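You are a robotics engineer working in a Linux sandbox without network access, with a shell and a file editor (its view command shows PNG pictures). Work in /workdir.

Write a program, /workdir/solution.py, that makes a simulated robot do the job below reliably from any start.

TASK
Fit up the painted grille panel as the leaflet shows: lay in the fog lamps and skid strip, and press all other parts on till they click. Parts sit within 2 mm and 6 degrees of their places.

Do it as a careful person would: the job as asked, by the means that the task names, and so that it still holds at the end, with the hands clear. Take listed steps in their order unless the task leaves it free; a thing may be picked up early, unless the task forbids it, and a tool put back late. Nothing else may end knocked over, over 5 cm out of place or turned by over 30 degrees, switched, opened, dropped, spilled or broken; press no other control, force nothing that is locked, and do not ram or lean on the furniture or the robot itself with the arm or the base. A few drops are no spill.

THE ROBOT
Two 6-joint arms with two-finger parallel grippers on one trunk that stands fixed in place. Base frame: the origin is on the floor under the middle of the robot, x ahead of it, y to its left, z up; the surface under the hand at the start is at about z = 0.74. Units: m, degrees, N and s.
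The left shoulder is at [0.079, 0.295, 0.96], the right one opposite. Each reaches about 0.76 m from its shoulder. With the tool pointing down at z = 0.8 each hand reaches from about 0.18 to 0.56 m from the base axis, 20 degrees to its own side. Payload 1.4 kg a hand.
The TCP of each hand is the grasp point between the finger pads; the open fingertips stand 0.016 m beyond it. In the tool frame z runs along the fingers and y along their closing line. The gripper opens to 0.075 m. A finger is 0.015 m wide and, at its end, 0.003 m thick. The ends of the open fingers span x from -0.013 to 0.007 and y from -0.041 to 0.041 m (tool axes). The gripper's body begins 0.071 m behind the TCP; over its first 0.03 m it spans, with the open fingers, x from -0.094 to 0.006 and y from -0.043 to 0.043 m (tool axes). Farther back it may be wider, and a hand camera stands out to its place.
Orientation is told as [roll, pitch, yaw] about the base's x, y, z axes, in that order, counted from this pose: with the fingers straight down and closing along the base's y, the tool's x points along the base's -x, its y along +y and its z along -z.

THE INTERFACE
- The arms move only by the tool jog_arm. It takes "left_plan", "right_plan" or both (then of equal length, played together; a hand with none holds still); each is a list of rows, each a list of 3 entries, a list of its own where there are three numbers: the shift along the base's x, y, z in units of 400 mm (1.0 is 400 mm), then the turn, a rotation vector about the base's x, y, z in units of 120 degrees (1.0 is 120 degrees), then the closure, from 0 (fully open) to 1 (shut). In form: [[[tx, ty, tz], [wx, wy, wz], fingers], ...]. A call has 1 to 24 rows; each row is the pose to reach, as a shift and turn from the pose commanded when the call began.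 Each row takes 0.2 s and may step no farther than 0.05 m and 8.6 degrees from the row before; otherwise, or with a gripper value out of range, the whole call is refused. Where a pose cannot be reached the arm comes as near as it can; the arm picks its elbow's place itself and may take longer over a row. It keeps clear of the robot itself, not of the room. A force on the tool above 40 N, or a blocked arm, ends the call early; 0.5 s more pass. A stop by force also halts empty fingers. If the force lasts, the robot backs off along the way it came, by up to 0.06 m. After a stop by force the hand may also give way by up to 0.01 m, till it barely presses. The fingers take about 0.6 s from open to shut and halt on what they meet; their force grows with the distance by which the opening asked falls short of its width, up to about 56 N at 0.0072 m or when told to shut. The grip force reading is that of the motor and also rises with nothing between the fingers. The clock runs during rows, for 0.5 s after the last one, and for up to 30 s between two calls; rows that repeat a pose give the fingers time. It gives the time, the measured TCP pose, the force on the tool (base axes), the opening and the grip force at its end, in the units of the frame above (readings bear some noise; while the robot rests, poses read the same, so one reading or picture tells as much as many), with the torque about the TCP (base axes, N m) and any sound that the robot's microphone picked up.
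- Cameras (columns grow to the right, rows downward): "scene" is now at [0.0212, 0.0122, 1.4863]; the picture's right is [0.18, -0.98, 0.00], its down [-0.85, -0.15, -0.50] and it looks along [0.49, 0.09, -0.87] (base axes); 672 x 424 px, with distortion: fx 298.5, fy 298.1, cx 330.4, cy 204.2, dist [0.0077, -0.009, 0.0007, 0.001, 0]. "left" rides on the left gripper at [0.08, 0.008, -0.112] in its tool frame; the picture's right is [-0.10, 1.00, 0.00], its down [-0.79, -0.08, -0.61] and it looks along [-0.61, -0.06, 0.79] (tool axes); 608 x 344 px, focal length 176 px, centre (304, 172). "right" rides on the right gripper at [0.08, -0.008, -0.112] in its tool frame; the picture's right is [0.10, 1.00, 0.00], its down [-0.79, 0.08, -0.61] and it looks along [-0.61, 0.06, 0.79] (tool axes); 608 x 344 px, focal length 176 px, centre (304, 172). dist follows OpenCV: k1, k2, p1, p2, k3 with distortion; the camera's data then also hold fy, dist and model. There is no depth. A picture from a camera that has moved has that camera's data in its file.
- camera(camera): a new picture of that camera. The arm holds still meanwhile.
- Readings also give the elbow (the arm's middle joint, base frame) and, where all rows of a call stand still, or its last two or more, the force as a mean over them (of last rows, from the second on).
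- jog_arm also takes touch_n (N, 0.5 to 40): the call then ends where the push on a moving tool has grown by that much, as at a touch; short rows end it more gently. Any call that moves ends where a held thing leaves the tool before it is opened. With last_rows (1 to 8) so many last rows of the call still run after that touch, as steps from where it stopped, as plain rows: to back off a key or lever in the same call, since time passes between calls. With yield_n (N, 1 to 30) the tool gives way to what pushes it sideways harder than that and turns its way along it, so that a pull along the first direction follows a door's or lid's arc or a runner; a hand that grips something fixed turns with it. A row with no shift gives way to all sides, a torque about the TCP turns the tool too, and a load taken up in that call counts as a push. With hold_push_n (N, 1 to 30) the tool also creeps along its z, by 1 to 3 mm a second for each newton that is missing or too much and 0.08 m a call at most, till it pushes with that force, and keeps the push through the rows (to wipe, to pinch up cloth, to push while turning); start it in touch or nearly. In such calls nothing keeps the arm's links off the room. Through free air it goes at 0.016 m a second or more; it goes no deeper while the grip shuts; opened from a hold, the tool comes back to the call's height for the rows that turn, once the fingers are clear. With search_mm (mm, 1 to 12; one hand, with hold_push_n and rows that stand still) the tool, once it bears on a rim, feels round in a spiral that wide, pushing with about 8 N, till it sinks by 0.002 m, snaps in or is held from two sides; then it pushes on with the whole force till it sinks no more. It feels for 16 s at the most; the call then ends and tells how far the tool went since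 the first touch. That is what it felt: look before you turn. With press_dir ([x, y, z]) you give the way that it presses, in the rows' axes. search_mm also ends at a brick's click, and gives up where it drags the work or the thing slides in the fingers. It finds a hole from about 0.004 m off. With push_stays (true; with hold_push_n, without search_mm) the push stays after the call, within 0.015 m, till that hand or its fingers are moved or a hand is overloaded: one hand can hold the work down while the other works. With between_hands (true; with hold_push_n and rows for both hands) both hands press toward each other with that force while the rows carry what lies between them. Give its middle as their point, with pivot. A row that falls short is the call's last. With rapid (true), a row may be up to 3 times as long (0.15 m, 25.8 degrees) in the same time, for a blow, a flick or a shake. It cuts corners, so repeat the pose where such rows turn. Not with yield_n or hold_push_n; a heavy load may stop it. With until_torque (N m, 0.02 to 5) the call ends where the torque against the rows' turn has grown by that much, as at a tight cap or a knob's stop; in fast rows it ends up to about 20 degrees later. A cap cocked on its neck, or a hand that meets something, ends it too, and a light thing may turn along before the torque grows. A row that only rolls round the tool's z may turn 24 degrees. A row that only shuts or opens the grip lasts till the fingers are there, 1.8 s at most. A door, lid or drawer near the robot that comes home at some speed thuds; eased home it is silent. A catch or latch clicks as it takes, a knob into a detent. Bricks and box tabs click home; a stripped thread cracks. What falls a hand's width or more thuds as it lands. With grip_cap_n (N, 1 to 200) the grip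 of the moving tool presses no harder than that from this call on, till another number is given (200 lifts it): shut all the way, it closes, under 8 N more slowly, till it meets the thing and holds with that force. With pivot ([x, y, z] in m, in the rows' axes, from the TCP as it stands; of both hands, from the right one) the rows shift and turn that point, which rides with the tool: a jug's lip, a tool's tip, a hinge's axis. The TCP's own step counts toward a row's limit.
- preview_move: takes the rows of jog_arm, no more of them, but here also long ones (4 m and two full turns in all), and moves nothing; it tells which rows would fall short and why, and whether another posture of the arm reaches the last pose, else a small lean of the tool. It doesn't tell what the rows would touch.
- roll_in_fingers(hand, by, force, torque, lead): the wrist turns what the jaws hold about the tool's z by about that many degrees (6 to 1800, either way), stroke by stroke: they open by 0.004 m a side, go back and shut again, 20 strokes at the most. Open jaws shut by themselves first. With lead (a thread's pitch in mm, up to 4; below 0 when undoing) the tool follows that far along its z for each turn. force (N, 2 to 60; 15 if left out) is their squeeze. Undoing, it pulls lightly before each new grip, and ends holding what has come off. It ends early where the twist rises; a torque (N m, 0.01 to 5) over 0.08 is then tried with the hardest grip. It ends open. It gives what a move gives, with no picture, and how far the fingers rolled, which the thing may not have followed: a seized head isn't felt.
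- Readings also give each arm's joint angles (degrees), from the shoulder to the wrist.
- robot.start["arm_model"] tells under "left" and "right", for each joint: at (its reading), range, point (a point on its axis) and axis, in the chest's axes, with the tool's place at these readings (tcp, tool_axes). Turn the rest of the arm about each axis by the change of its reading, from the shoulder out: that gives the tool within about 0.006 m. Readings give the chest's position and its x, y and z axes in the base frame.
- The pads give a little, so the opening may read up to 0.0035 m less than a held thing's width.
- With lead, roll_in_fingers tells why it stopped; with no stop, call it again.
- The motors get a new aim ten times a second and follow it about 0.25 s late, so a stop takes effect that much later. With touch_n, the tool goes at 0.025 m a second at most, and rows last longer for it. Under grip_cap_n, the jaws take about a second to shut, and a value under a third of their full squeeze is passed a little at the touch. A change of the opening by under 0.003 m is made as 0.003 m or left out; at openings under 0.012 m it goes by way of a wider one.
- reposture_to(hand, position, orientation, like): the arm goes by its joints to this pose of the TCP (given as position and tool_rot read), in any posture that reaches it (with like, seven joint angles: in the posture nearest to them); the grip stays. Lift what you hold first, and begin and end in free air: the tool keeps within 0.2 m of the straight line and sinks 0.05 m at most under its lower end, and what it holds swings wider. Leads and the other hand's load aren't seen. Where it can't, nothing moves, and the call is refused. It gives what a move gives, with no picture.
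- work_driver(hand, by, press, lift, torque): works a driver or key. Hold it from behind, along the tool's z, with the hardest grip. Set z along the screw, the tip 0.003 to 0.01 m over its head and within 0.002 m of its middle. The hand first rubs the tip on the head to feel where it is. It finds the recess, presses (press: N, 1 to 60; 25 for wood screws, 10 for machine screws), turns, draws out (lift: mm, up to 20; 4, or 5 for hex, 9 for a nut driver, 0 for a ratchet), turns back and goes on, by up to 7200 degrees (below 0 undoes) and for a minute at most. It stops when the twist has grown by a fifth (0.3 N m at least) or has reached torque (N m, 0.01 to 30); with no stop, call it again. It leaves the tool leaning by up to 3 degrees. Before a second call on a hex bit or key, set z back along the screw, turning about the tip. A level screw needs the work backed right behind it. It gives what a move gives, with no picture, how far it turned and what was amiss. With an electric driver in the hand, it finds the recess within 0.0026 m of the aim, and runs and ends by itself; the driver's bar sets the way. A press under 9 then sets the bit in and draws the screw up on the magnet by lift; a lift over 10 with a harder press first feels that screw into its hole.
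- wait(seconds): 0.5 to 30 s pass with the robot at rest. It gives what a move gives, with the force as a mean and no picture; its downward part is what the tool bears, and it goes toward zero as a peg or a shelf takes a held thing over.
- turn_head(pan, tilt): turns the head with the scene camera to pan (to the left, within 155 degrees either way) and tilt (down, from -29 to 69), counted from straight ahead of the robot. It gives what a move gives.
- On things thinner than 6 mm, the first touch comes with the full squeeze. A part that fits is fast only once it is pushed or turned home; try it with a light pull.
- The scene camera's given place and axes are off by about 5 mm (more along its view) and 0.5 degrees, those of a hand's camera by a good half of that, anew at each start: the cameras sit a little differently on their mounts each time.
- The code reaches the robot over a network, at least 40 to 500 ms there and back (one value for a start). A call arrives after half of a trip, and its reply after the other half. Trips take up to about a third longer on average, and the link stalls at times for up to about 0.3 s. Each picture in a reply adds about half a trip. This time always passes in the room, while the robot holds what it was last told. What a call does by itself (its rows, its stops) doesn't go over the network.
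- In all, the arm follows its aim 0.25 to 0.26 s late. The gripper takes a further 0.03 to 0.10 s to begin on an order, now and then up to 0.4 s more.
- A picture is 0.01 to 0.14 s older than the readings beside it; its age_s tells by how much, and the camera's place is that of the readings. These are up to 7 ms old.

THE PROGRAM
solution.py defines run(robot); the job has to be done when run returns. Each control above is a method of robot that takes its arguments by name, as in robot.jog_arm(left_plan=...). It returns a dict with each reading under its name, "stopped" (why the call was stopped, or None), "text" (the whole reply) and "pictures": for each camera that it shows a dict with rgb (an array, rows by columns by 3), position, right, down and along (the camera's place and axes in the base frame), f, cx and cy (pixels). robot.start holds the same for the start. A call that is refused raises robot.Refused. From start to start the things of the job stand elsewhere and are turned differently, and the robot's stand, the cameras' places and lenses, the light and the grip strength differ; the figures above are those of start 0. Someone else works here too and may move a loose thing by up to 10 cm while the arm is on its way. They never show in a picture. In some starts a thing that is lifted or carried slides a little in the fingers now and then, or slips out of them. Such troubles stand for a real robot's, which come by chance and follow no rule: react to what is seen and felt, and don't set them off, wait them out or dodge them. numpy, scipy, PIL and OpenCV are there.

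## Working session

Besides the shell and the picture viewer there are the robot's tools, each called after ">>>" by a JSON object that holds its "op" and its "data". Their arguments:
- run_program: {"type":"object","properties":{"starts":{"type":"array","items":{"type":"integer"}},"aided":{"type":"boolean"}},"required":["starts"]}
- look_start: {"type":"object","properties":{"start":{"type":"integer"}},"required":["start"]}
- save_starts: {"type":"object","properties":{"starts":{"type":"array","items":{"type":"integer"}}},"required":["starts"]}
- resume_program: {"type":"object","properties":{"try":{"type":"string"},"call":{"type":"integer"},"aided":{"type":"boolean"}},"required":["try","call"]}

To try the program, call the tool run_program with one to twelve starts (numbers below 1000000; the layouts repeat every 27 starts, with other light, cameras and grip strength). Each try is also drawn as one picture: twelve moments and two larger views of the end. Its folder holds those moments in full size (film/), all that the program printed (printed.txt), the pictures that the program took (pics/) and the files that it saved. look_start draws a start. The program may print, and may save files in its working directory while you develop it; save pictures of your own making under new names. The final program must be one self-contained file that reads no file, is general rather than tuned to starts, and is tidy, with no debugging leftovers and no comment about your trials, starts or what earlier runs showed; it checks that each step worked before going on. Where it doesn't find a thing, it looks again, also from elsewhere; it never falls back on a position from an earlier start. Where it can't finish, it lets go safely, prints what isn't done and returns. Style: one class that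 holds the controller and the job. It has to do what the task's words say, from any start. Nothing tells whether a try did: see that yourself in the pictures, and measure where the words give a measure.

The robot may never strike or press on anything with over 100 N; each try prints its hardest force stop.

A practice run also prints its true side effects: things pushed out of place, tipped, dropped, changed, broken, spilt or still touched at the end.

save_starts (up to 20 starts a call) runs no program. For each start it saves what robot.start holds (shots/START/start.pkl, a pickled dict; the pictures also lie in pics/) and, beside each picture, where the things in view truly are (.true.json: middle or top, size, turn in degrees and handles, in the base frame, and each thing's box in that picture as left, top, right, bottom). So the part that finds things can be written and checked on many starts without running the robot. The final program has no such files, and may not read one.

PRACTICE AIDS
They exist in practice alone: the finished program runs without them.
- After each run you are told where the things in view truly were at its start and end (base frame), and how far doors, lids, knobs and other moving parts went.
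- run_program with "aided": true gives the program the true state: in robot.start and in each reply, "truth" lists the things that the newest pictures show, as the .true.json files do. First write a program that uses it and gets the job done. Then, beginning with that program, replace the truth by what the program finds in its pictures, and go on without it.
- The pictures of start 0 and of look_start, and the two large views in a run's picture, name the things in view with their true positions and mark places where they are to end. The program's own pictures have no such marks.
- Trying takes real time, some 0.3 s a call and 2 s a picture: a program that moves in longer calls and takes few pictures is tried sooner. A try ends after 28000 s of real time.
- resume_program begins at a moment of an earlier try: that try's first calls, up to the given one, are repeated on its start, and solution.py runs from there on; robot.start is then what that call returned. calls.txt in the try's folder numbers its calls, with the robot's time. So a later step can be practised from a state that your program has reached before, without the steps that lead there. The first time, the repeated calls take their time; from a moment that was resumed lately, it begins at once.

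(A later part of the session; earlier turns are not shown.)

View /workdir/v/a.png

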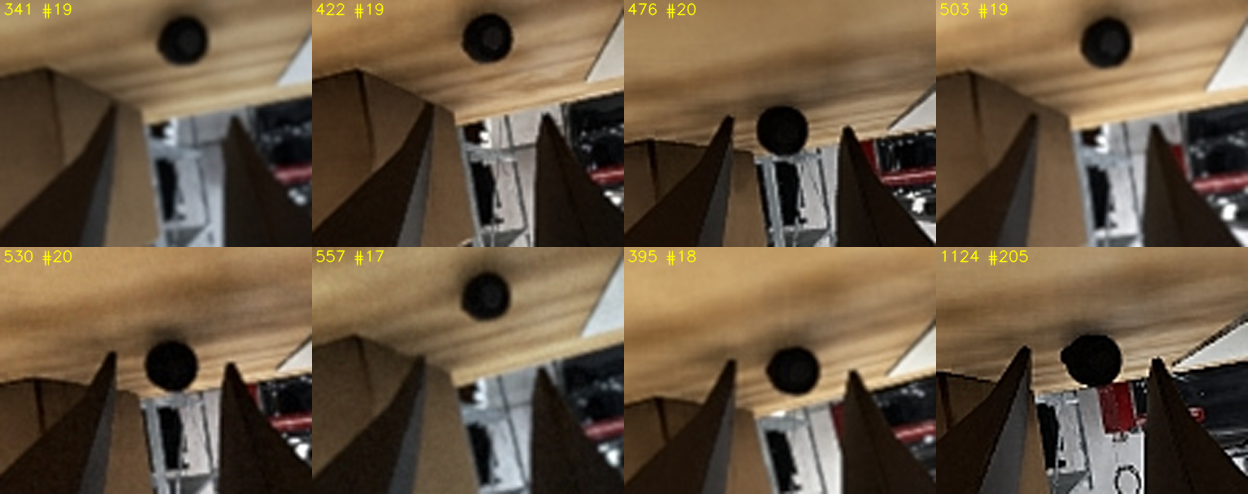

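```bash
cd /workdir && wc -l src/*.py && cat src/f_job.py | head -430
```

```text
  185 src/a_core.py
  144 src/b_shapes.py
  181 src/c_vision.py
  324 src/d_plan.py
  227 src/e_finding.py
  686 src/f_job.py
    7 src/z_run.py
 1754 total


PARKED = {"left": shift(0.12, 0.56, 1.0) @ turn("z", 70 * DEG) @ FINGERS_DOWN,
          "right": shift(0.12, -0.56, 1.0) @ turn("z", -70 * DEG) @ FINGERS_DOWN}
HEAD_TURNS = [(0, 60), (-12, 55), (12, 64)]
EMPTY_GAP = 2 * MM
TIP_GIVE = 0.5 * MM
GRIP_SIGMA = [0.6, 0.3, 0.55, 0.5, 0.7, 0.7]
DIP_SPREAD = np.array([0.5, 1.6, 0]) * MM  # the jaws centre a part, so it is mostly off across their closing line
STIR_FORCES = np.array([(sideways * np.cos(angle), sideways * np.sin(angle), -3)
                        for angle, sideways in enumerate([0, *np.linspace(0.7, 1.7, 19), 0.8, 0])])


class GrilleFitter:
    """The controller and the job. A step that fails raises RuntimeError and is tried again from a fresh look."""

    def __init__(self, robot):
        self.robot = robot
        self.arms = [SimpleNamespace(name=name, belief=new_belief(STATE_SIGMA), joints=np.zeros(6), play=0.0, moves=0,
                                     opening=WIDEST, held=None, parked=False) for name in SHOULDER]
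        self.ground, self.table = np.zeros(MAP_SIZE, np.float32), np.zeros(MAP_SIZE, bool)
        self.unseen, self.room = np.ones(MAP_SIZE), make_room([], self.ground, self.table, [])
        self.panel, self.head_error, self.doubted, self.attempt = None, None, None, ("head", shift())
        self.sightings, self.loose, self.fitted, self.blocks, self.failures, self.clicks = [], [], [], [], [], 0
        self.note(robot.start)
        for arm in self.arms:
            arm.belief.mean[GIVE], arm.command = GIVE_MEAN, arm.reading
            arm.mount = inverse(arm.reading) @ read_picture(robot.start["pictures"][arm.name]).pose

    # Moving

    def call(self, control, **arguments):
        """Uses one of the robot's controls, and counts the parts that are heard to click home or come off."""
        try:
            reply = getattr(self.robot, control)(**arguments)
        except self.robot.Refused as refusal:
            raise RuntimeError(f"{control} was refused ({refusal})") from None
        self.clicks += len(re.findall(r"\bsnap\b", reply["text"])) - len(re.findall(r"\bpop\b", reply["text"]))
        return reply

    def note(self, reply):
        for arm in self.arms:
            reading = shift(*reply[arm.name + "_position"])
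            reading[:3, :3] = Rotation.from_euler("xyz", reply[arm.name + "_tool_rot"], degrees=True).as_matrix()
            self.follow(arm, reading @ FINGERS_DOWN)
            arm.gap, arm.force = reply[arm.name + "_gripper_width"], np.array(reply[arm.name + "_wrist_force"])

    def follow(self, arm, reading):
        joints = backward(inverse(SHOULDER[arm.name]) @ reading)
        step = joints - arm.joints
        arm.reading, arm.joints, arm.play = reading, joints, np.clip(arm.play - step[0] / GIVE_MEAN[0], -1, 1)
        keep = np.exp(-norm(step) / 0.6 - min(10 * norm(step), 0.03))
        stretched = 1 + max(50 - joints[2] / DEG, 0) / 8
        loosen(arm.belief, LOCAL, LOCAL_SIGMA * stretched * np.sqrt(1 - keep**2), keep)

    def tool(self, arm, states=None):
        return true_tool(arm, arm.belief.mean if states is None else states, arm.joints)

    def command(self, arm, poses):
        rows = [[(step[:3] / 0.4).tolist(), (step[3:] / DEG / 120).tolist(), float(max(1 - arm.opening / WIDEST, 0))]
                for step in difference(np.array(poses), arm.command)]
        reply = self.call("jog_arm", **{arm.name + "_plan": rows})
        self.note(reply)
        arm.parked, arm.command = False, poses[-1]
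        return reply

    def jog(self, arm, goals, speed):
        """Commands a list of poses; raises if the arm is stopped on the way."""
        poses = [arm.command]
        for goal in goals:
            step = to_vector(inverse(poses[-1]) @ goal)
            count = int(max(5 * norm(step[:3]) / speed, norm(step[3:]) / (8 * DEG))) + 1
            poses += list(poses[-1] @ to_pose(np.outer(np.arange(1, count + 1) / count, step)))
        for first in range(1, len(poses), 24):
            reply = self.command(arm, poses[first:first + 24])
            if "robot's body" in reply["text"]:
                self.command(arm, [shift(0.025, 0, 0.02) @ arm.command] * 3)
            if reply["stopped"] or "out of reach" in reply["text"]:
                arm.command, arm.moves = arm.reading, 0
                raise RuntimeError(f"the {arm.name} arm was held up ({reply['stopped'] or 'out of reach'})")

    def steer(self, arm, waypoints, speed):
        """Goes through joint readings, leading each joint by its friction. Returns how far off the tool ends."""
        lead = np.clip(backward(inverse(SHOULDER[arm.name]) @ arm.command) - arm.joints, -FRICTION, FRICTION)
        waypoints, commands = limited(waypoints), []
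        for last, joints in zip([arm.joints, *waypoints], waypoints):
            sliding = FRICTION * np.sign(joints - last)
            lead = sliding + (lead - sliding) * np.exp(-np.abs(joints - last) / (0.15 * DEG))
            commands.append(SHOULDER[arm.name] @ forward(joints + lead))
        commands = np.array(commands + commands[-1:] * 2)
        self.jog(arm, shift(x=np.maximum(4 * MM - platform_gap(apply(commands, whole_hand(arm.gap))), 0)) @ commands, speed)
        return difference(arm.reading, SHOULDER[arm.name] @ forward(waypoints[-1]))

    def go(self, arm, *tools, speed=0.06):
        """Takes the tool along straight lines through poses in the room. Returns how far off it ends."""
        route = [self.tool(arm)]
        for tool in tools:
            step = to_vector(inverse(route[-1]) @ tool)
            count = int(6 * norm(step[:3]) / speed) + 1
            route += list(route[-1] @ to_pose(np.outer(np.arange(1, count + 1) / count, step)))
        return self.steer(arm, joints_for(arm, np.array(route[1:])), 0.2)[:3]

    def settle(self, arm, tool, tolerance):
        """Goes to a pose more exactly than friction allows in one move."""
        lead, error = np.zeros(3), difference(self.tool(arm), tool)[:3]
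        for _ in range(6):
            if norm(error) < tolerance:
                break
            error = self.go(arm, shift(*lead) @ tool) + lead
            lead -= 0.6 * np.clip(error, -4 * MM, 4 * MM)

    def set_jaws(self, arm, opening):
        arm.opening = opening
        self.jog(arm, [arm.command] * 5, 0.2)

    def rise(self, arm, height):
        self.go(arm, shift(z=height) @ self.tool(arm))

    def touch_down(self, arm, tool):
        """Lowers the tool a little past a pose, and farther if need be, until something bears it."""
        for beyond in (6 * MM, 11 * MM, 17 * MM, 24 * MM):
            if self.go(arm, backed_off(tool, -beyond), speed=0.025)[2] > 3.2 * MM:
                return
        raise RuntimeError(f"the {arm.name} hand met nothing on its way down")

    def press(self, arm):
        """Bears straight down, harder each time, until there is a click. Then eases off the same way."""
        rest, clicks = arm.joints, self.clicks
        give = yielding(rest)[2]
        most = 0.21 / norm((forward(rest - give) - forward(rest))[:3, 3])
        for force in np.unique(np.minimum([12, 19, 24, 28, 31], most)):
            aim = arm.joints - force * give
            self.jog(arm, [SHOULDER[arm.name] @ forward(aim)] * 3, 0.08)
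            if self.clicks > clicks or norm(arm.force) > 30:
                break
        self.jog(arm, SHOULDER[arm.name] @ forward(np.linspace(aim, rest, 5)), 0.12)

    def travel(self, arm, tool):
        for other in self.arms:
            if other is not arm:
                self.park(other)
        self.attempt = arm.name, tool
        self.cross(arm, joints_for(arm, tool))

    def park(self, arm):
        if not arm.parked:
            self.cross(arm, backward(inverse(SHOULDER[arm.name]) @ PARKED[arm.name]))
            arm.parked = True

    def cross(self, arm, goal):
        """Up, across and down to a posture, drawing the arm in or out if something tall stands in the way."""
        count = int(np.abs((goal - arm.joints) * [1.5, 1, 1, 1, 1, 1]).max() / (6 * DEG)) + 2
        direct = true_tool(arm, arm.belief.mean, np.linspace(arm.joints, goal, count))
        points = whole_hand(arm.gap)
        if arm.held:
            points = np.vstack([points, apply(self.in_hand(arm), arm.held.kind.shape.points[::5])])
        inward = unit((SHOULDER[arm.name] - direct)[:, :2, 3]) * np.minimum(3 * np.sin(np.linspace(0, np.pi, count)), 1)[:, None]
        routes = []
        for pull in (0, -0.04, 0.04, -0.08, 0.08, -0.14, 0.14, 0.2) if count > 3 else (0,):
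            route = shift(*(pull * inward).T) @ direct
            level = (route[:, 2, 3] - clearance(self.room.coarse, apply(route, points))).max() + 0.02
            route[:, 2, 3] = np.maximum(route[:, 2, 3], min(level, 0.87))
            joints = limited(joints_for(arm, route))
            swept = apply(true_tool(arm, arm.belief.mean, joints), points)
            cramped, blocked = np.maximum(0.015 - platform_gap(swept), 0), clearance(self.room.coarse, swept) < 0
            routes.append((abs(pull) + np.sum(20 * cramped + blocked), joints))
        joints = min(routes, key=lambda entry: entry[0])[1]
        descent = joints[-1] + np.outer([0, 0, 0.1, 0.5, 1], goal - joints[-1])
        error = self.steer(arm, np.vstack([joints[:1], joints, descent]), 0.12 if arm.held else 0.22)
        # The robot doesn't tell which pose it was last commanded; moves through free air show it.
        arm.moves += 1
        arm.command = nudged(arm.command, arm.command[:3, 3], error / min(arm.moves, 6))

    # Seeing

    def take_picture(self, camera):
        return read_picture(self.call("camera", camera=camera)["pictures"][camera])

    def hand_bodies(self, arm):
        return [(FINGERS[side], shift(y=side * arm.gap / 2)) for side in FINGERS] + [(PALM, shift())]

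    def fixed_bodies(self):
        return [(PANEL, self.panel)] + bodies_of(self.fitted)

    def camera(self, arm, states):
        return self.tool(arm, states) @ arm.mount @ to_pose(states[..., MOUNT])

    def in_view(self, arm, leaving_out):
        """The bodies that may hide something from a hand's camera, in its frame."""
        if arm.held:
            arm.held.pose = self.part_pose(arm)
        parts = without(self.fitted + self.loose + [arm.held], [None, *leaving_out])
        return moved(inverse(self.camera(arm, arm.belief.mean)), moved(self.tool(arm), self.hand_bodies(arm)) + bodies_of(parts))

    def look(self, arm, doubted=None):
        """Takes a picture with a hand's camera and learns from the panel in it where the hand truly is."""
        picture = self.take_picture(arm.name)
        self.follow(arm, picture.pose @ inverse(arm.mount))
        marks = [part for part in without(self.fitted, [doubted]) if WOOD not in part.kind.shape.colours]
        least_share = 0.5
        for doubt, least_length in ((0, 30), (0.25, 90)):
            belief = deepcopy(arm.belief)
            for block in (OFFSETS, BASE):
                loosen(belief, block, doubt * STATE_SIGMA[block], 1)
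            fit = trace(picture, belief, lambda states: inverse(self.camera(arm, states)),
                        [(PANEL, self.panel)] + bodies_of(marks), self.in_view(arm, marks))
            picture.placed = (fit.share > least_share and fit.length > least_length
                              and fit.surprise < min(3 + fit.length / 60, 14 * fit.share - 4))
            if picture.placed:
                arm.belief = fit
                break
            least_share = np.clip(fit.share + 0.25, 0.6, 0.75)
        picture.pose = self.camera(arm, arm.belief.mean)
        return picture

    def attend(self, arm, pose, about, sigma):
        """Starts a new estimate of the pose of a part: in the room or, if it is held, in the tool's frame."""
        arm.focus = pose, about
        loosen(arm.belief, PART, np.multiply(sigma, [MM, MM, MM, DEG, DEG, DEG]))

    def in_hand(self, arm, states=None):
        return nudged(*arm.focus, (arm.belief.mean if states is None else states)[..., PART])

    def part_pose(self, arm, states=None):
        return self.tool(arm, states) @ self.in_hand(arm, states) if arm.held else self.in_hand(arm, states)

    def sight(self, arm, part):
        """Learns from a new picture where the attended part is against the hand. Returns whether it may be there."""
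        picture = self.look(arm, part)
        others = self.in_view(arm, [part]) + [(PANEL, inverse(picture.pose) @ self.panel)]
        fit = trace(picture, arm.belief, lambda states: inverse(self.camera(arm, states)) @ self.part_pose(arm, states),
                    [(part.kind.shape, shift())], others)
        if fit.share > 0.4 and fit.surprise < 8 * fit.share:
            arm.belief = fit
        part.pose = self.part_pose(arm)
        return fit.share > 0.35 or fit.length <= 10 * fit.share

    def calibrate(self, arm):
        """Finds the hand's camera against its fingers, then the arm's errors from views of the panel."""
        side = np.sign(SHOULDER[arm.name][1, 3])
        centre = apply(self.panel, [-0.1 * side, -0.03, 0])
        centre[0] = min(centre[0], 0.45)
        bearing = heading(centre - SHOULDER[arm.name][:3, 3])
        self.travel(arm, shift(0.4, 0.42 * side, 0.86) @ turn("y", 10 * DEG) @ FINGERS_DOWN)
        for opening in (WIDEST, 0.025):
            self.set_jaws(arm, opening)
            fit = trace(self.take_picture(arm.name), arm.belief,
                        lambda states: inverse(arm.mount @ to_pose(states[..., MOUNT])), self.hand_bodies(arm), [])
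            if fit.share > 0.5:
                arm.belief = fit
        placed = 0
        for yaw, pitch, height in ((0, -10, 0.11), (70, -10, 0.08), (30, -32, 0.08), (-40, -5, 0.08), (0, 0, 0.13)):
            self.travel(arm, shift(*centre) @ shift(z=height) @ turn("z", bearing + side * yaw * DEG)
                        @ turn("y", pitch * DEG) @ FINGERS_DOWN)
            placed += self.look(arm).placed
            if placed == 4:
                break
        if placed < 2:
            raise RuntimeError(f"the {arm.name} hand's camera doesn't find the panel")

    def take_stock(self, leaving_out=None):
        """Decides which sighting is which part, and maps all that may be in the way."""
        self.loose = identify(self.sightings, [kind for kind in LEAFLET for _ in self.open_seats(kind)])
        parts = self.loose + [matches[0] for matches in others_than(self.sightings, self.loose) if matches[0].worth > 0.3]
        bodies = self.fixed_bodies() + self.blocks + bodies_of(without(parts, [leaving_out]))
        self.room = make_room(bodies, self.ground, self.table, self.failures)

    def notice(self, picture, hiding=()):
        """Brings the sightings up to date with a picture."""
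        view = lay_out(picture, [*self.fixed_bodies(), (PLATFORM, shift()), *hiding])
        view.bulky = set_aside_bulky(view)
        view.present &= ~grown(self.ground > 0, 6 * MM)
        found = find_things(view, [kind for kind in LEAFLET if self.open_seats(kind)])
        self.sightings = merge_sightings(self.sightings, found, view)
        self.unseen *= np.where(view.scanned, np.where(grown(view.present, 0.015), 0.4, 0.04), 1)
        self.take_stock()
        return view

    def survey(self):
        """Looks over the table from the head, with both arms out of the way."""
        for arm in self.arms:
            self.park(arm)
        pan, tilt = HEAD_TURNS[len(self.failures) % len(HEAD_TURNS)]
        self.call("turn_head", pan=pan, tilt=tilt)
        picture = self.take_picture("scene")
        if self.panel is None:
            self.panel, self.head_error = find_panel(picture)
        picture.pose, self.unseen[:], self.ground[:] = picture.pose @ self.head_error, 1, 0
        view = self.notice(picture)
        self.blocks = find_block(view) or self.blocks
        self.ground, self.table = np.float32((TABLE_Z + 0.25) * view.bulky), ~grown(~view.table, 0.02)
        self.take_stock()

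    def view_spots(self, spots, weights, arms, doubted=()):
        """Takes a hand's camera over some spots. Doubted parts count only if they are seen anew."""
        self.sightings = others_than(self.sightings, doubted)
        self.take_stock()
        arm, tool = plan_view(arms, self.room, spots, weights)
        self.travel(arm, tool)
        return self.notice(self.look(arm), moved(self.tool(arm), self.hand_bodies(arm)))

    def missing(self, kind):
        """Whether a kind is still to be found. A slat's length is only sure once all slats are told apart."""
        return any(self.open_seats(other) and not of_kind(self.loose, other) for other in (SLATS if kind in SLATS else [kind]))

    def look_for(self, kind):
        """Looks with the hands' cameras wherever the table has been seen least, until a part of a kind turns up."""
        spots = MAP_POINTS[::8, ::8]
        for _ in range(3 if of_kind(self.loose, kind) else 10):
            likely = (grown(self.table, 0.07) & (self.room.coarse < TABLE_Z + MM))[::8, ::8] & (reach_to(spots) < LONGEST_REACH) & (spots[..., 0] > 0.16)
            self.view_spots(spots[likely], self.unseen[::8, ::8][likely], self.arms)
            if not self.missing(kind):
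                return

    # Handling

    def choose(self, parts, stopover=None):
        """Plans the next carry for whichever of some like parts and whichever of their seats go together best."""
        options = []
        for part in parts:
            self.take_stock(part)
            options += [(plan_carry(self.arms, self.room, part, seat, stopover=False), seat) for seat in self.open_seats(part.kind)]
        plan, seat = min(options, key=lambda option: (option[0].cost, option[0].reach))
        self.take_stock(plan.part)
        # Half-hidden slats may be mistaken for one another, so one of them is first laid out in the open.
        unsure = [kind for kind in SLATS if self.open_seats(kind) and not any(part.whole for part in of_kind(self.loose, kind))]
        return plan_carry(self.arms, self.room, plan.part, seat, plan.part.kind in unsure[1:] or stopover)

    def single_out(self, kind, fetched=None):
        """Finds a part of a kind, makes sure of it from close by, and returns the plan for it.

        fetched: an earlier sighting of the very part that is wanted, if it is only to be brought nearer.
        """
        surveyed = False
        for _ in range(7):
            if (self.missing(kind) or fetched and len(of_kind(self.loose, kind)) < len(kind.seats)) and not surveyed:
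                self.survey()
                surveyed = True
            if self.missing(kind):
                self.look_for(kind)
            parts = of_kind(self.loose, kind)
            if not parts:
                break
            plan = self.choose([nearest(parts, fetched)] if fetched else parts)
            extent = np.array([max(kind.length, kind.width), kind.width, 0]) / 2 + 0.02
            spots = apply(shift(*middle(plan.part)[:2], TABLE_Z + 0.01) @ turn("z", heading(plan.part.pose[:, 0])),
                          [extent * (x, y, 0) for x in (-1, -0.5, 0, 0.5, 1) for y in (-1, 0, 1)])
            view = self.view_spots(spots, np.ones(len(spots)), [plan.arm] if plan.cost < 200 else self.arms, [plan.part])
            seen = [part for part in of_kind(self.loose, kind)
                    if part.eye is view.eye and (part.whole or norm(middle(part) - middle(plan.part)) < 8 * MM)]
            if seen:
                return self.choose([nearest(seen, plan.part)], bool(fetched) or None)
            self.failures.append(self.attempt)
        raise RuntimeError(f"no {kind.name} is in sight")

    def awkward(self, plan):
        """Whether a grip is too far off, slants badly, or has no room. Small round caps spring out of a scant grip."""
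        grasp, limit = plan.part.pose @ plan.approach, 120 if plan.part.kind in (SENSOR, TOWING_COVER) else 400
        return (plan.cost > limit or abs(grasp[2, 1]) > 0.37
                or clearance(self.room.fine, apply(grasp, finger_points(plan.width + 2 * MM))) < 0)

    def shove(self, part, arm, route):
        self.set_jaws(arm, 0)
        self.take_stock()
        self.travel(arm, shift(z=0.03) @ route[0])
        self.look(arm)
        for height in (0.02, 0):
            self.settle(arm, shift(z=height) @ route[0], 1.5 * MM)
        self.go(arm, *route[1:], speed=0.03)
        part.pose = route[2] @ inverse(route[1]) @ part.pose
        clear = route[0] @ inverse(route[1]) @ route[2]
        self.go(arm, shift(z=3 * MM) @ clear, shift(z=0.03) @ clear)

    def get_at(self, kind, fetched=None):
        """Returns the plan for a part, after sliding the part clear if it is awkward to grip where it lies."""
        plan = self.single_out(kind, fetched)
        for _ in range(4):
            shove = kind.length < 0.1 and self.awkward(plan) and plan_shove(self.arms, self.room, plan.part)
            if not shove:
                break
            self.shove(plan.part, *shove)
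            plan = self.single_out(kind, fetched and plan.part)
        if np.isinf(plan.cost):
            raise RuntimeError(f"the {kind.name} is out of reach")
        return plan

    def astride(self, plan):
        """The pose in which the open fingers stand round a part. If they slant, the lower one gets more room."""
        grasp = plan.part.pose @ plan.approach
        return grasp @ shift(y=-4 * MM * grasp[2, 1])

    def hover(self, plan, height):
        """The pose over a part from which the fingers come down round it."""
        grasp = self.astride(plan)
        return backed_off(grasp, height - clearance(self.room.coarse, apply(grasp, fingertips(plan.width + 6 * MM))))

    def sidestep(self, plan):
        """Where a wall leaves a finger no room to come down, lowers the hand farther out and brings it up to the wall."""
        arm, grasp, top = plan.arm, self.astride(plan), apply(plan.part.pose, plan.part.kind.shape.corners)[:, 2].max()
        low = backed_off(grasp, top + 5 * MM - lowest(grasp, fingertips(arm.gap)))
        steps = np.array([0, 2, -2, 4, -4, 6, -6, 8, -8, 10, -10]) * MM
        step = steps[np.argmax(clearance(self.room.fine, apply(low @ shift(y=steps), finger_points(arm.gap + 6 * MM))) > 0)]
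        if step:
            self.go(arm, self.hover(plan, 0.004) @ shift(y=step), *low @ shift(y=[step, -0.4 * step]), speed=0.02)

    def feel_table(self, arm, floor):
        """Touches the table to learn the hand's height. Returns whether it got down to it."""
        self.touch_down(arm, floor)
        tips = whole_hand(arm.gap)
        tip = tips[apply(self.tool(arm), tips)[:, 2].argmin()]
        fit = adjust(arm.belief, lambda states: apply(self.tool(arm, states), tip)[:, 2:] + TIP_GIVE - TABLE_Z, 0.4 * MM)
        roomy = clearance(self.room.fine, apply(floor, finger_points(arm.gap + 8 * MM) * [1.3, 1, 1])) > 0
        reached = fit.surprise < 3.5 or roomy and lowest(self.tool(arm), tips) < TABLE_Z + 7 * MM
        if reached:
            arm.belief = fit
        return reached

    def straddle(self, plan):
        """Lowers the open fingers round a part and, where the hand has room for it, feels the table with them."""
        arm, part, drift = plan.arm, plan.part, np.zeros(2)
        for _ in range(3):
            if not self.sight(arm, part) and self.doubted != len(self.fitted):
                self.doubted = len(self.fitted)  # once is enough: chrome may show no outline from here
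                raise RuntimeError(f"the {part.kind.name} isn't where it was seen")
            grasp = self.astride(plan)
            floor = shift(*-drift) @ backed_off(grasp, TABLE_Z - lowest(grasp, whole_hand(arm.gap)))
            self.settle(arm, shift(*-drift) @ self.hover(plan, 0.004), (arm.gap - plan.width) / 5)
            self.sidestep(plan)
            if clearance(self.room.coarse, apply(floor, HAND_POINTS)) < 0.9 * HEADROOM:
                self.settle(arm, backed_off(grasp, max(floor[2, 3] - grasp[2, 3], 0)), 1.3 * MM)
```

```bash
cd /workdir && sed -n 431,900p src/f_job.py; cat src/z_run.py; cat dev/build.sh
```

```text
            elif self.feel_table(arm, floor):
                loosen(arm.belief, PART, [2.5 * MM, 2.5 * MM, 0, 0, 0, 0], 1)
                self.sight(arm, part)
            short = difference(self.tool(arm), grasp)[2]
            if short < 3 * MM:
                return
            drift += 0.5 * difference(self.tool(arm), backed_off(grasp, short))[:2]
            self.go(arm, self.hover(plan, 0.01))
        raise RuntimeError(f"the fingers don't get round the {part.kind.name}")

    def pick(self, plan):
        arm, part, kind = plan.arm, plan.part, plan.part.kind
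        low = shift(z=-0.01) @ part.pose @ plan.approach
        spares = [spare for spare in (9 * MM, 12 * MM, 16 * MM)
                  if clearance(self.room.fine, apply(low, finger_points(plan.width + spare + 4 * MM))) > 0]
        self.set_jaws(arm, plan.width + max(spares, default=6 * MM))
        self.take_stock()
        self.travel(arm, self.hover(plan, 0.011))
        yaw_doubt = 8 if part.tilt else 0.3 / kind.length if kind.length else 0
        self.attend(arm, part.pose, middle(part), [3.5, 3.5, 0, 0, 0, yaw_doubt])
        self.straddle(plan)
        grasp = aim = part.pose @ plan.approach
        if plan.seat is None:  # a grip that falls short may flick the part out of reach
            deeper = min(lowest(grasp, fingertips(plan.width)) - TABLE_Z, 4 * MM)
            aim = shift(*grasp[:3, 2] * [4 * MM, 4 * MM, deeper]) @ grasp
        self.settle(arm, aim, 1.3 * MM)
        self.set_jaws(arm, 0)
        if arm.gap < EMPTY_GAP or abs(arm.gap + MM - plan.width) > (1.8 * MM if plan.seat is not None else 0.025):
            raise RuntimeError(f"the fingers missed the {kind.name}")
        slip = to_vector(shift(*-PAD) @ inverse(self.tool(arm)) @ grasp @ shift(*PAD))
        upright = self.tool(arm)[2, :3]
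        squaring = np.append([0, 0, 0], 0.6 * upright[1] * np.cross([0, 1, 0], upright))  # slanting jaws tip what they grip
        arm.held, self.sightings = part, others_than(self.sightings, [part])
        self.take_stock()
        self.attend(arm, nudged(inverse(plan.grip), PAD, slip * [1, 0, 1, 0, 1, 0] + squaring * (plan.seat is None)), PAD, GRIP_SIGMA)
        if plan.seat is not None:
            self.sight(arm, part)
        arm.taken_from = self.part_pose(arm)
        self.rise(arm, 0.015)

    def check_grip(self, arm):
        """Makes sure that the part is still held, and looks where the hand is. Returns whether the panel was seen."""
        if arm.gap < EMPTY_GAP:
            raise RuntimeError(f"the {arm.held.kind.name} slipped out of the fingers")
        return self.look(arm).placed

    def holding_at(self, arm, pose, height=0.0):
        return shift(z=height) @ pose @ inverse(self.in_hand(arm))

    def let_go(self, arm):
        arm.held = None
        self.set_jaws(arm, arm.gap + 0.009)
        self.rise(arm, 0.035)

    def put_down(self, arm, pose):
        part = arm.held
        self.travel(arm, self.holding_at(arm, pose, 0.02))
        self.check_grip(arm)
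        self.touch_down(arm, self.holding_at(arm, pose))
        self.rise(arm, 0.5 * MM)
        part.pose = shift(*difference(self.part_pose(arm), pose)[:2]) @ pose
        self.let_go(arm)
        self.sightings.append([part])
        self.take_stock()

    def dip(self, arm, pose):
        """Sets the held part down at a pose, stirs it round under a light push and bears down. Returns how far off it is."""
        kind = arm.held.kind
        heights = kind.stub + np.array([4, 3, -2]) * MM
        lift = max(heights[0] - difference(self.part_pose(arm), pose)[2], 0)
        self.go(arm, shift(z=lift) @ self.tool(arm), *self.holding_at(arm, pose, heights), speed=0.035)
        rim = joints_for(arm, self.holding_at(arm, pose, heights[-1]))
        give = yielding(rim, self.in_hand(arm)[:3, 3])
        push = max((16 if kind in SLATS else 11) * MM / (give[2] ** 2 @ STIFFNESS), 4)
        self.steer(arm, rim + np.vstack([STIR_FORCES, np.linspace(STIR_FORCES[-1], [0, 0, -push], 3)]) @ give, 0.2)
        self.check_grip(arm)
        return difference(self.part_pose(arm), pose)

    def slide_in(self, arm, pose):
        """Slides the held strip to and fro, and ends where it lies lower. Returns whether both ends of its recess stop it."""
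        places = [to_vector(inverse(pose) @ self.part_pose(arm))]
        for along in np.copysign(1, places[0][4]) * np.array([0.02, -0.024, 0.02, -0.02]):
            self.go(arm, *[self.holding_at(arm, pose @ shift(x), -6 * MM) for x in (0, along)])
            self.check_grip(arm)
            places.append(to_vector(inverse(pose) @ self.part_pose(arm)))
            slid, _, risen = (places[-1] - places[-2])[:3]
            if len(places) > 2 and abs(slid) < 9 * MM and risen < MM:
                return True
        return False

    def sink_in(self, arm, pose, lenience):
        """Pushes a held part that has begun to go in on down. Returns whether it is then in its seat."""
        kind, first = arm.held.kind, difference(self.part_pose(arm), pose)
        if first[2] > 0.9 * kind.stub or kind is SKID_STRIP and not self.slide_in(arm, pose):
            return False
        self.go(arm, shift(z=-difference(self.part_pose(arm), pose)[2] - 2 * MM) @ self.tool(arm), speed=0.035)
        self.check_grip(arm)
        if kind is SKID_STRIP:
            return out_of_line(kind, self.part_pose(arm), pose) < 3.3 * MM * lenience
        errors = np.array([first, difference(self.part_pose(arm), pose)])
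        deep = errors[:, 2].min() < 0.35 * kind.stub * lenience
        centred = np.abs(errors[:, :2] @ unit(self.tool(arm)[:2, 1])).max() < 2.2 * MM * lenience
        return deep and centred and norm(errors[1, :2]) < 6.5 * MM

    def insert(self, plan):
        """Dips the held part at its seat, and at points round it, until it sinks in."""
        arm, kind, clicks = plan.arm, plan.part.kind, self.clicks
        self.travel(arm, self.holding_at(arm, plan.end, kind.stub + 0.016))
        self.check_grip(arm)
        self.go(arm, self.holding_at(arm, plan.end, kind.stub + 0.005))
        if not self.check_grip(arm):
            raise RuntimeError(f"the seat of the {kind.name} isn't in sight")
        drift = 0.3 * difference(self.part_pose(arm), plan.end) * [1, 1, 0, 0, 0, 1]
        closing, unloaded = turn("z", heading(self.tool(arm)[:, 1])), arm.belief
        for dip in range(14):
            arm.belief = deepcopy(unloaded)
            aim = shift(*apply(closing, DIP_SPREAD * dip**0.5 * turn("z", 2.4 * dip)[:3, 1])) @ plan.end
            error = self.dip(arm, nudged(aim, aim[:3, 3], -drift))
            drift += 0.2 * error * [1, 1, 0, 0, 0, 1] / max(norm(error[:2]) / (4 * MM), 1)
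            if self.sink_in(arm, plan.end, 1 + 0.05 * dip) or self.clicks > clicks:
                return
        raise RuntimeError(f"the {kind.name} doesn't go in")

    def click_due(self):
        return self.clicks < sum(part.kind.clicks for part in self.fitted)

    def push_home(self, part):
        if not self.click_due():
            return
        opening = 0.047 if part.kind is LAMP_RING else 0.0
        self.take_stock()
        arm, tool = plan_press(self.arms, self.room, part, opening)
        self.set_jaws(arm, opening)
        self.travel(arm, shift(z=0.014) @ tool)
        self.look(arm)
        self.settle(arm, shift(z=0.009) @ tool, 2 * MM)
        self.touch_down(arm, tool)
        self.press(arm)
        self.rise(arm, 0.02)

    def is_home(self, plan, lenience):
        """Whether the last part has clicked or, if it is the strip, is seen to lie in its recess."""
        arm, part = plan.arm, plan.part
        if part.kind is not SKID_STRIP:
            return not self.click_due()
        self.attend(arm, plan.seat, middle(part), [2, 2.5, 1.5, 0, 0, 0.6])
        seen = self.sight(arm, part)
        error, part.pose = out_of_line(part.kind, part.pose, plan.seat), plan.seat
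        return seen and error < 2.3 * MM * lenience

    def take_back(self, plan):
        """Grips the last part again, where it was let go or else where it sits when it is home."""
        arm = plan.arm
        for grasp in (plan.left_at, plan.end @ plan.grip):
            self.set_jaws(arm, plan.width + 0.011)
            self.travel(arm, shift(z=0.025) @ grasp)
            self.look(arm, plan.part)
            for height in (0.015, 0):
                self.settle(arm, shift(z=height) @ grasp, 1.3 * MM)
            self.set_jaws(arm, 0)
            if arm.gap > EMPTY_GAP:
                break
        arm.held = self.fitted.pop()
        self.attend(arm, inverse(plan.grip), PAD, GRIP_SIGMA)
        self.take_stock()

    # The job

    def open_seats(self, kind):
        taken = [part.pose for part in of_kind(self.fitted, kind)]
        return [seat for seat in self.panel @ kind.seats if not any(np.allclose(seat, pose) for pose in taken)]

    def far_parts(self):
        """The parts that will be hard to get at once the panel is fitted up. Some may be hidden behind it."""
        for side in (-1, 1):
            spots = apply(self.panel, [(side * x, y, TABLE_Z - PANEL_Z) for x in np.linspace(0, 0.24, 9) for y in (0.13, 0.15)])
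            self.view_spots(spots, np.ones(len(spots)), self.arms)
        seated = [(kind.shape, seat) for kind in LEAFLET for seat in self.open_seats(kind)]
        room = make_room(self.fixed_bodies() + seated, self.ground, self.table, [])
        return [part for part in self.loose if trouble_to_grip(self.arms, room, part, part.pose[None]) > 110]

    def fetch(self, part):
        plan = self.get_at(part.kind, part)
        self.pick(plan)
        self.put_down(plan.arm, plan.end)

    def lay_in(self, kind):
        """Takes one part of a kind to a seat, putting it down for a better grip on the way if need be."""
        for _ in range(4):
            plan = self.get_at(kind)
            self.pick(plan)
            if plan.seat is not None:
                self.insert(plan)
                plan.part.pose, plan.left_at, plan.arm.held = plan.seat, self.tool(plan.arm), None
                self.fitted.append(plan.part)
                return plan
            self.put_down(plan.arm, plan.end)
        raise RuntimeError(f"the {kind.name} can't be gripped as its seat needs")

    def free_hands(self):
        for arm in self.arms:
            if arm.held and arm.gap > EMPTY_GAP:
                self.rise(arm, 0.03)
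                self.put_down(arm, arm.taken_from)
            elif not arm.parked:
                self.let_go(arm)
        self.take_stock()

    def report(self, trouble):
        """Tells of a mishap, and keeps the pose that led to it so that the next plan avoids it."""
        print(f"Trouble: {trouble}.")
        self.failures.append(self.attempt)

    def persist(self, step, *arguments):
        """Does a step, trying again in another way after each mishap."""
        for attempt in range(6):
            try:
                if attempt:
                    self.free_hands()
                return step(*arguments)
            except (RuntimeError, ValueError) as trouble:
                self.report(trouble)
        raise RuntimeError("too many mishaps")

    def fit(self, kind):
        """Lays a part in and presses it home. One that isn't home then is taken out and laid in anew."""
        for lenience in (1, 1.4, 1.8):
            plan = self.persist(self.lay_in, kind)
            self.persist(self.free_hands)
            self.persist(self.push_home, plan.part)
            if self.persist(self.is_home, plan, lenience):
                return
            self.report(f"the {kind.name} isn't home")
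            self.persist(self.take_back, plan)
            self.persist(self.free_hands)
        raise RuntimeError(f"the {kind.name} doesn't go home")

    def run(self):
        try:
            self.persist(self.survey)
            for arm in self.arms:
                self.persist(self.calibrate, arm)
            for part in self.persist(self.far_parts):
                try:
                    self.persist(self.fetch, part)
                except RuntimeError:
                    self.persist(self.free_hands)
            for kind in LEAFLET:
                for _ in kind.seats:
                    self.fit(kind)
        except RuntimeError:
            self.persist(self.free_hands)
            names = [kind.name for kind in LEAFLET for _ in kind.seats]
            print("Not done:", ", ".join(names[len(self.fitted) - self.click_due():]))
        for arm in self.arms:
            self.persist(self.park, arm)


def run(robot):
    try:
        GrilleFitter(robot).run()
    except RuntimeError:
        print("Not done: the hands couldn't be taken clear.")
#!/bin/sh
# usage: build.sh [experiment.py]  (no argument: the final program)
cd /workdir; if [ -n "$1" ]; then cat src/[a-y]_*.py dev/hooks.py "$@" > solution.py; else cat src/[a-z]_*.py > solution.py; fi; python3 -m py_compile solution.py && wc -l solution.py
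```

```bash
cd /workdir && dev/build.sh && cp solution.py old/solution_038.py && rm -rf src_038 && cp -r src src_038 && tail -12 solution.py
```

```text
1754 solution.py
            self.persist(self.free_hands)
            names = [kind.name for kind in LEAFLET for _ in kind.seats]
            print("Not done:", ", ".join(names[len(self.fitted) - self.click_due():]))
        for arm in self.arms:
            self.persist(self.park, arm)


def run(robot):
    try:
        GrilleFitter(robot).run()
    except RuntimeError:
        print("Not done: the hands couldn't be taken clear.")
```

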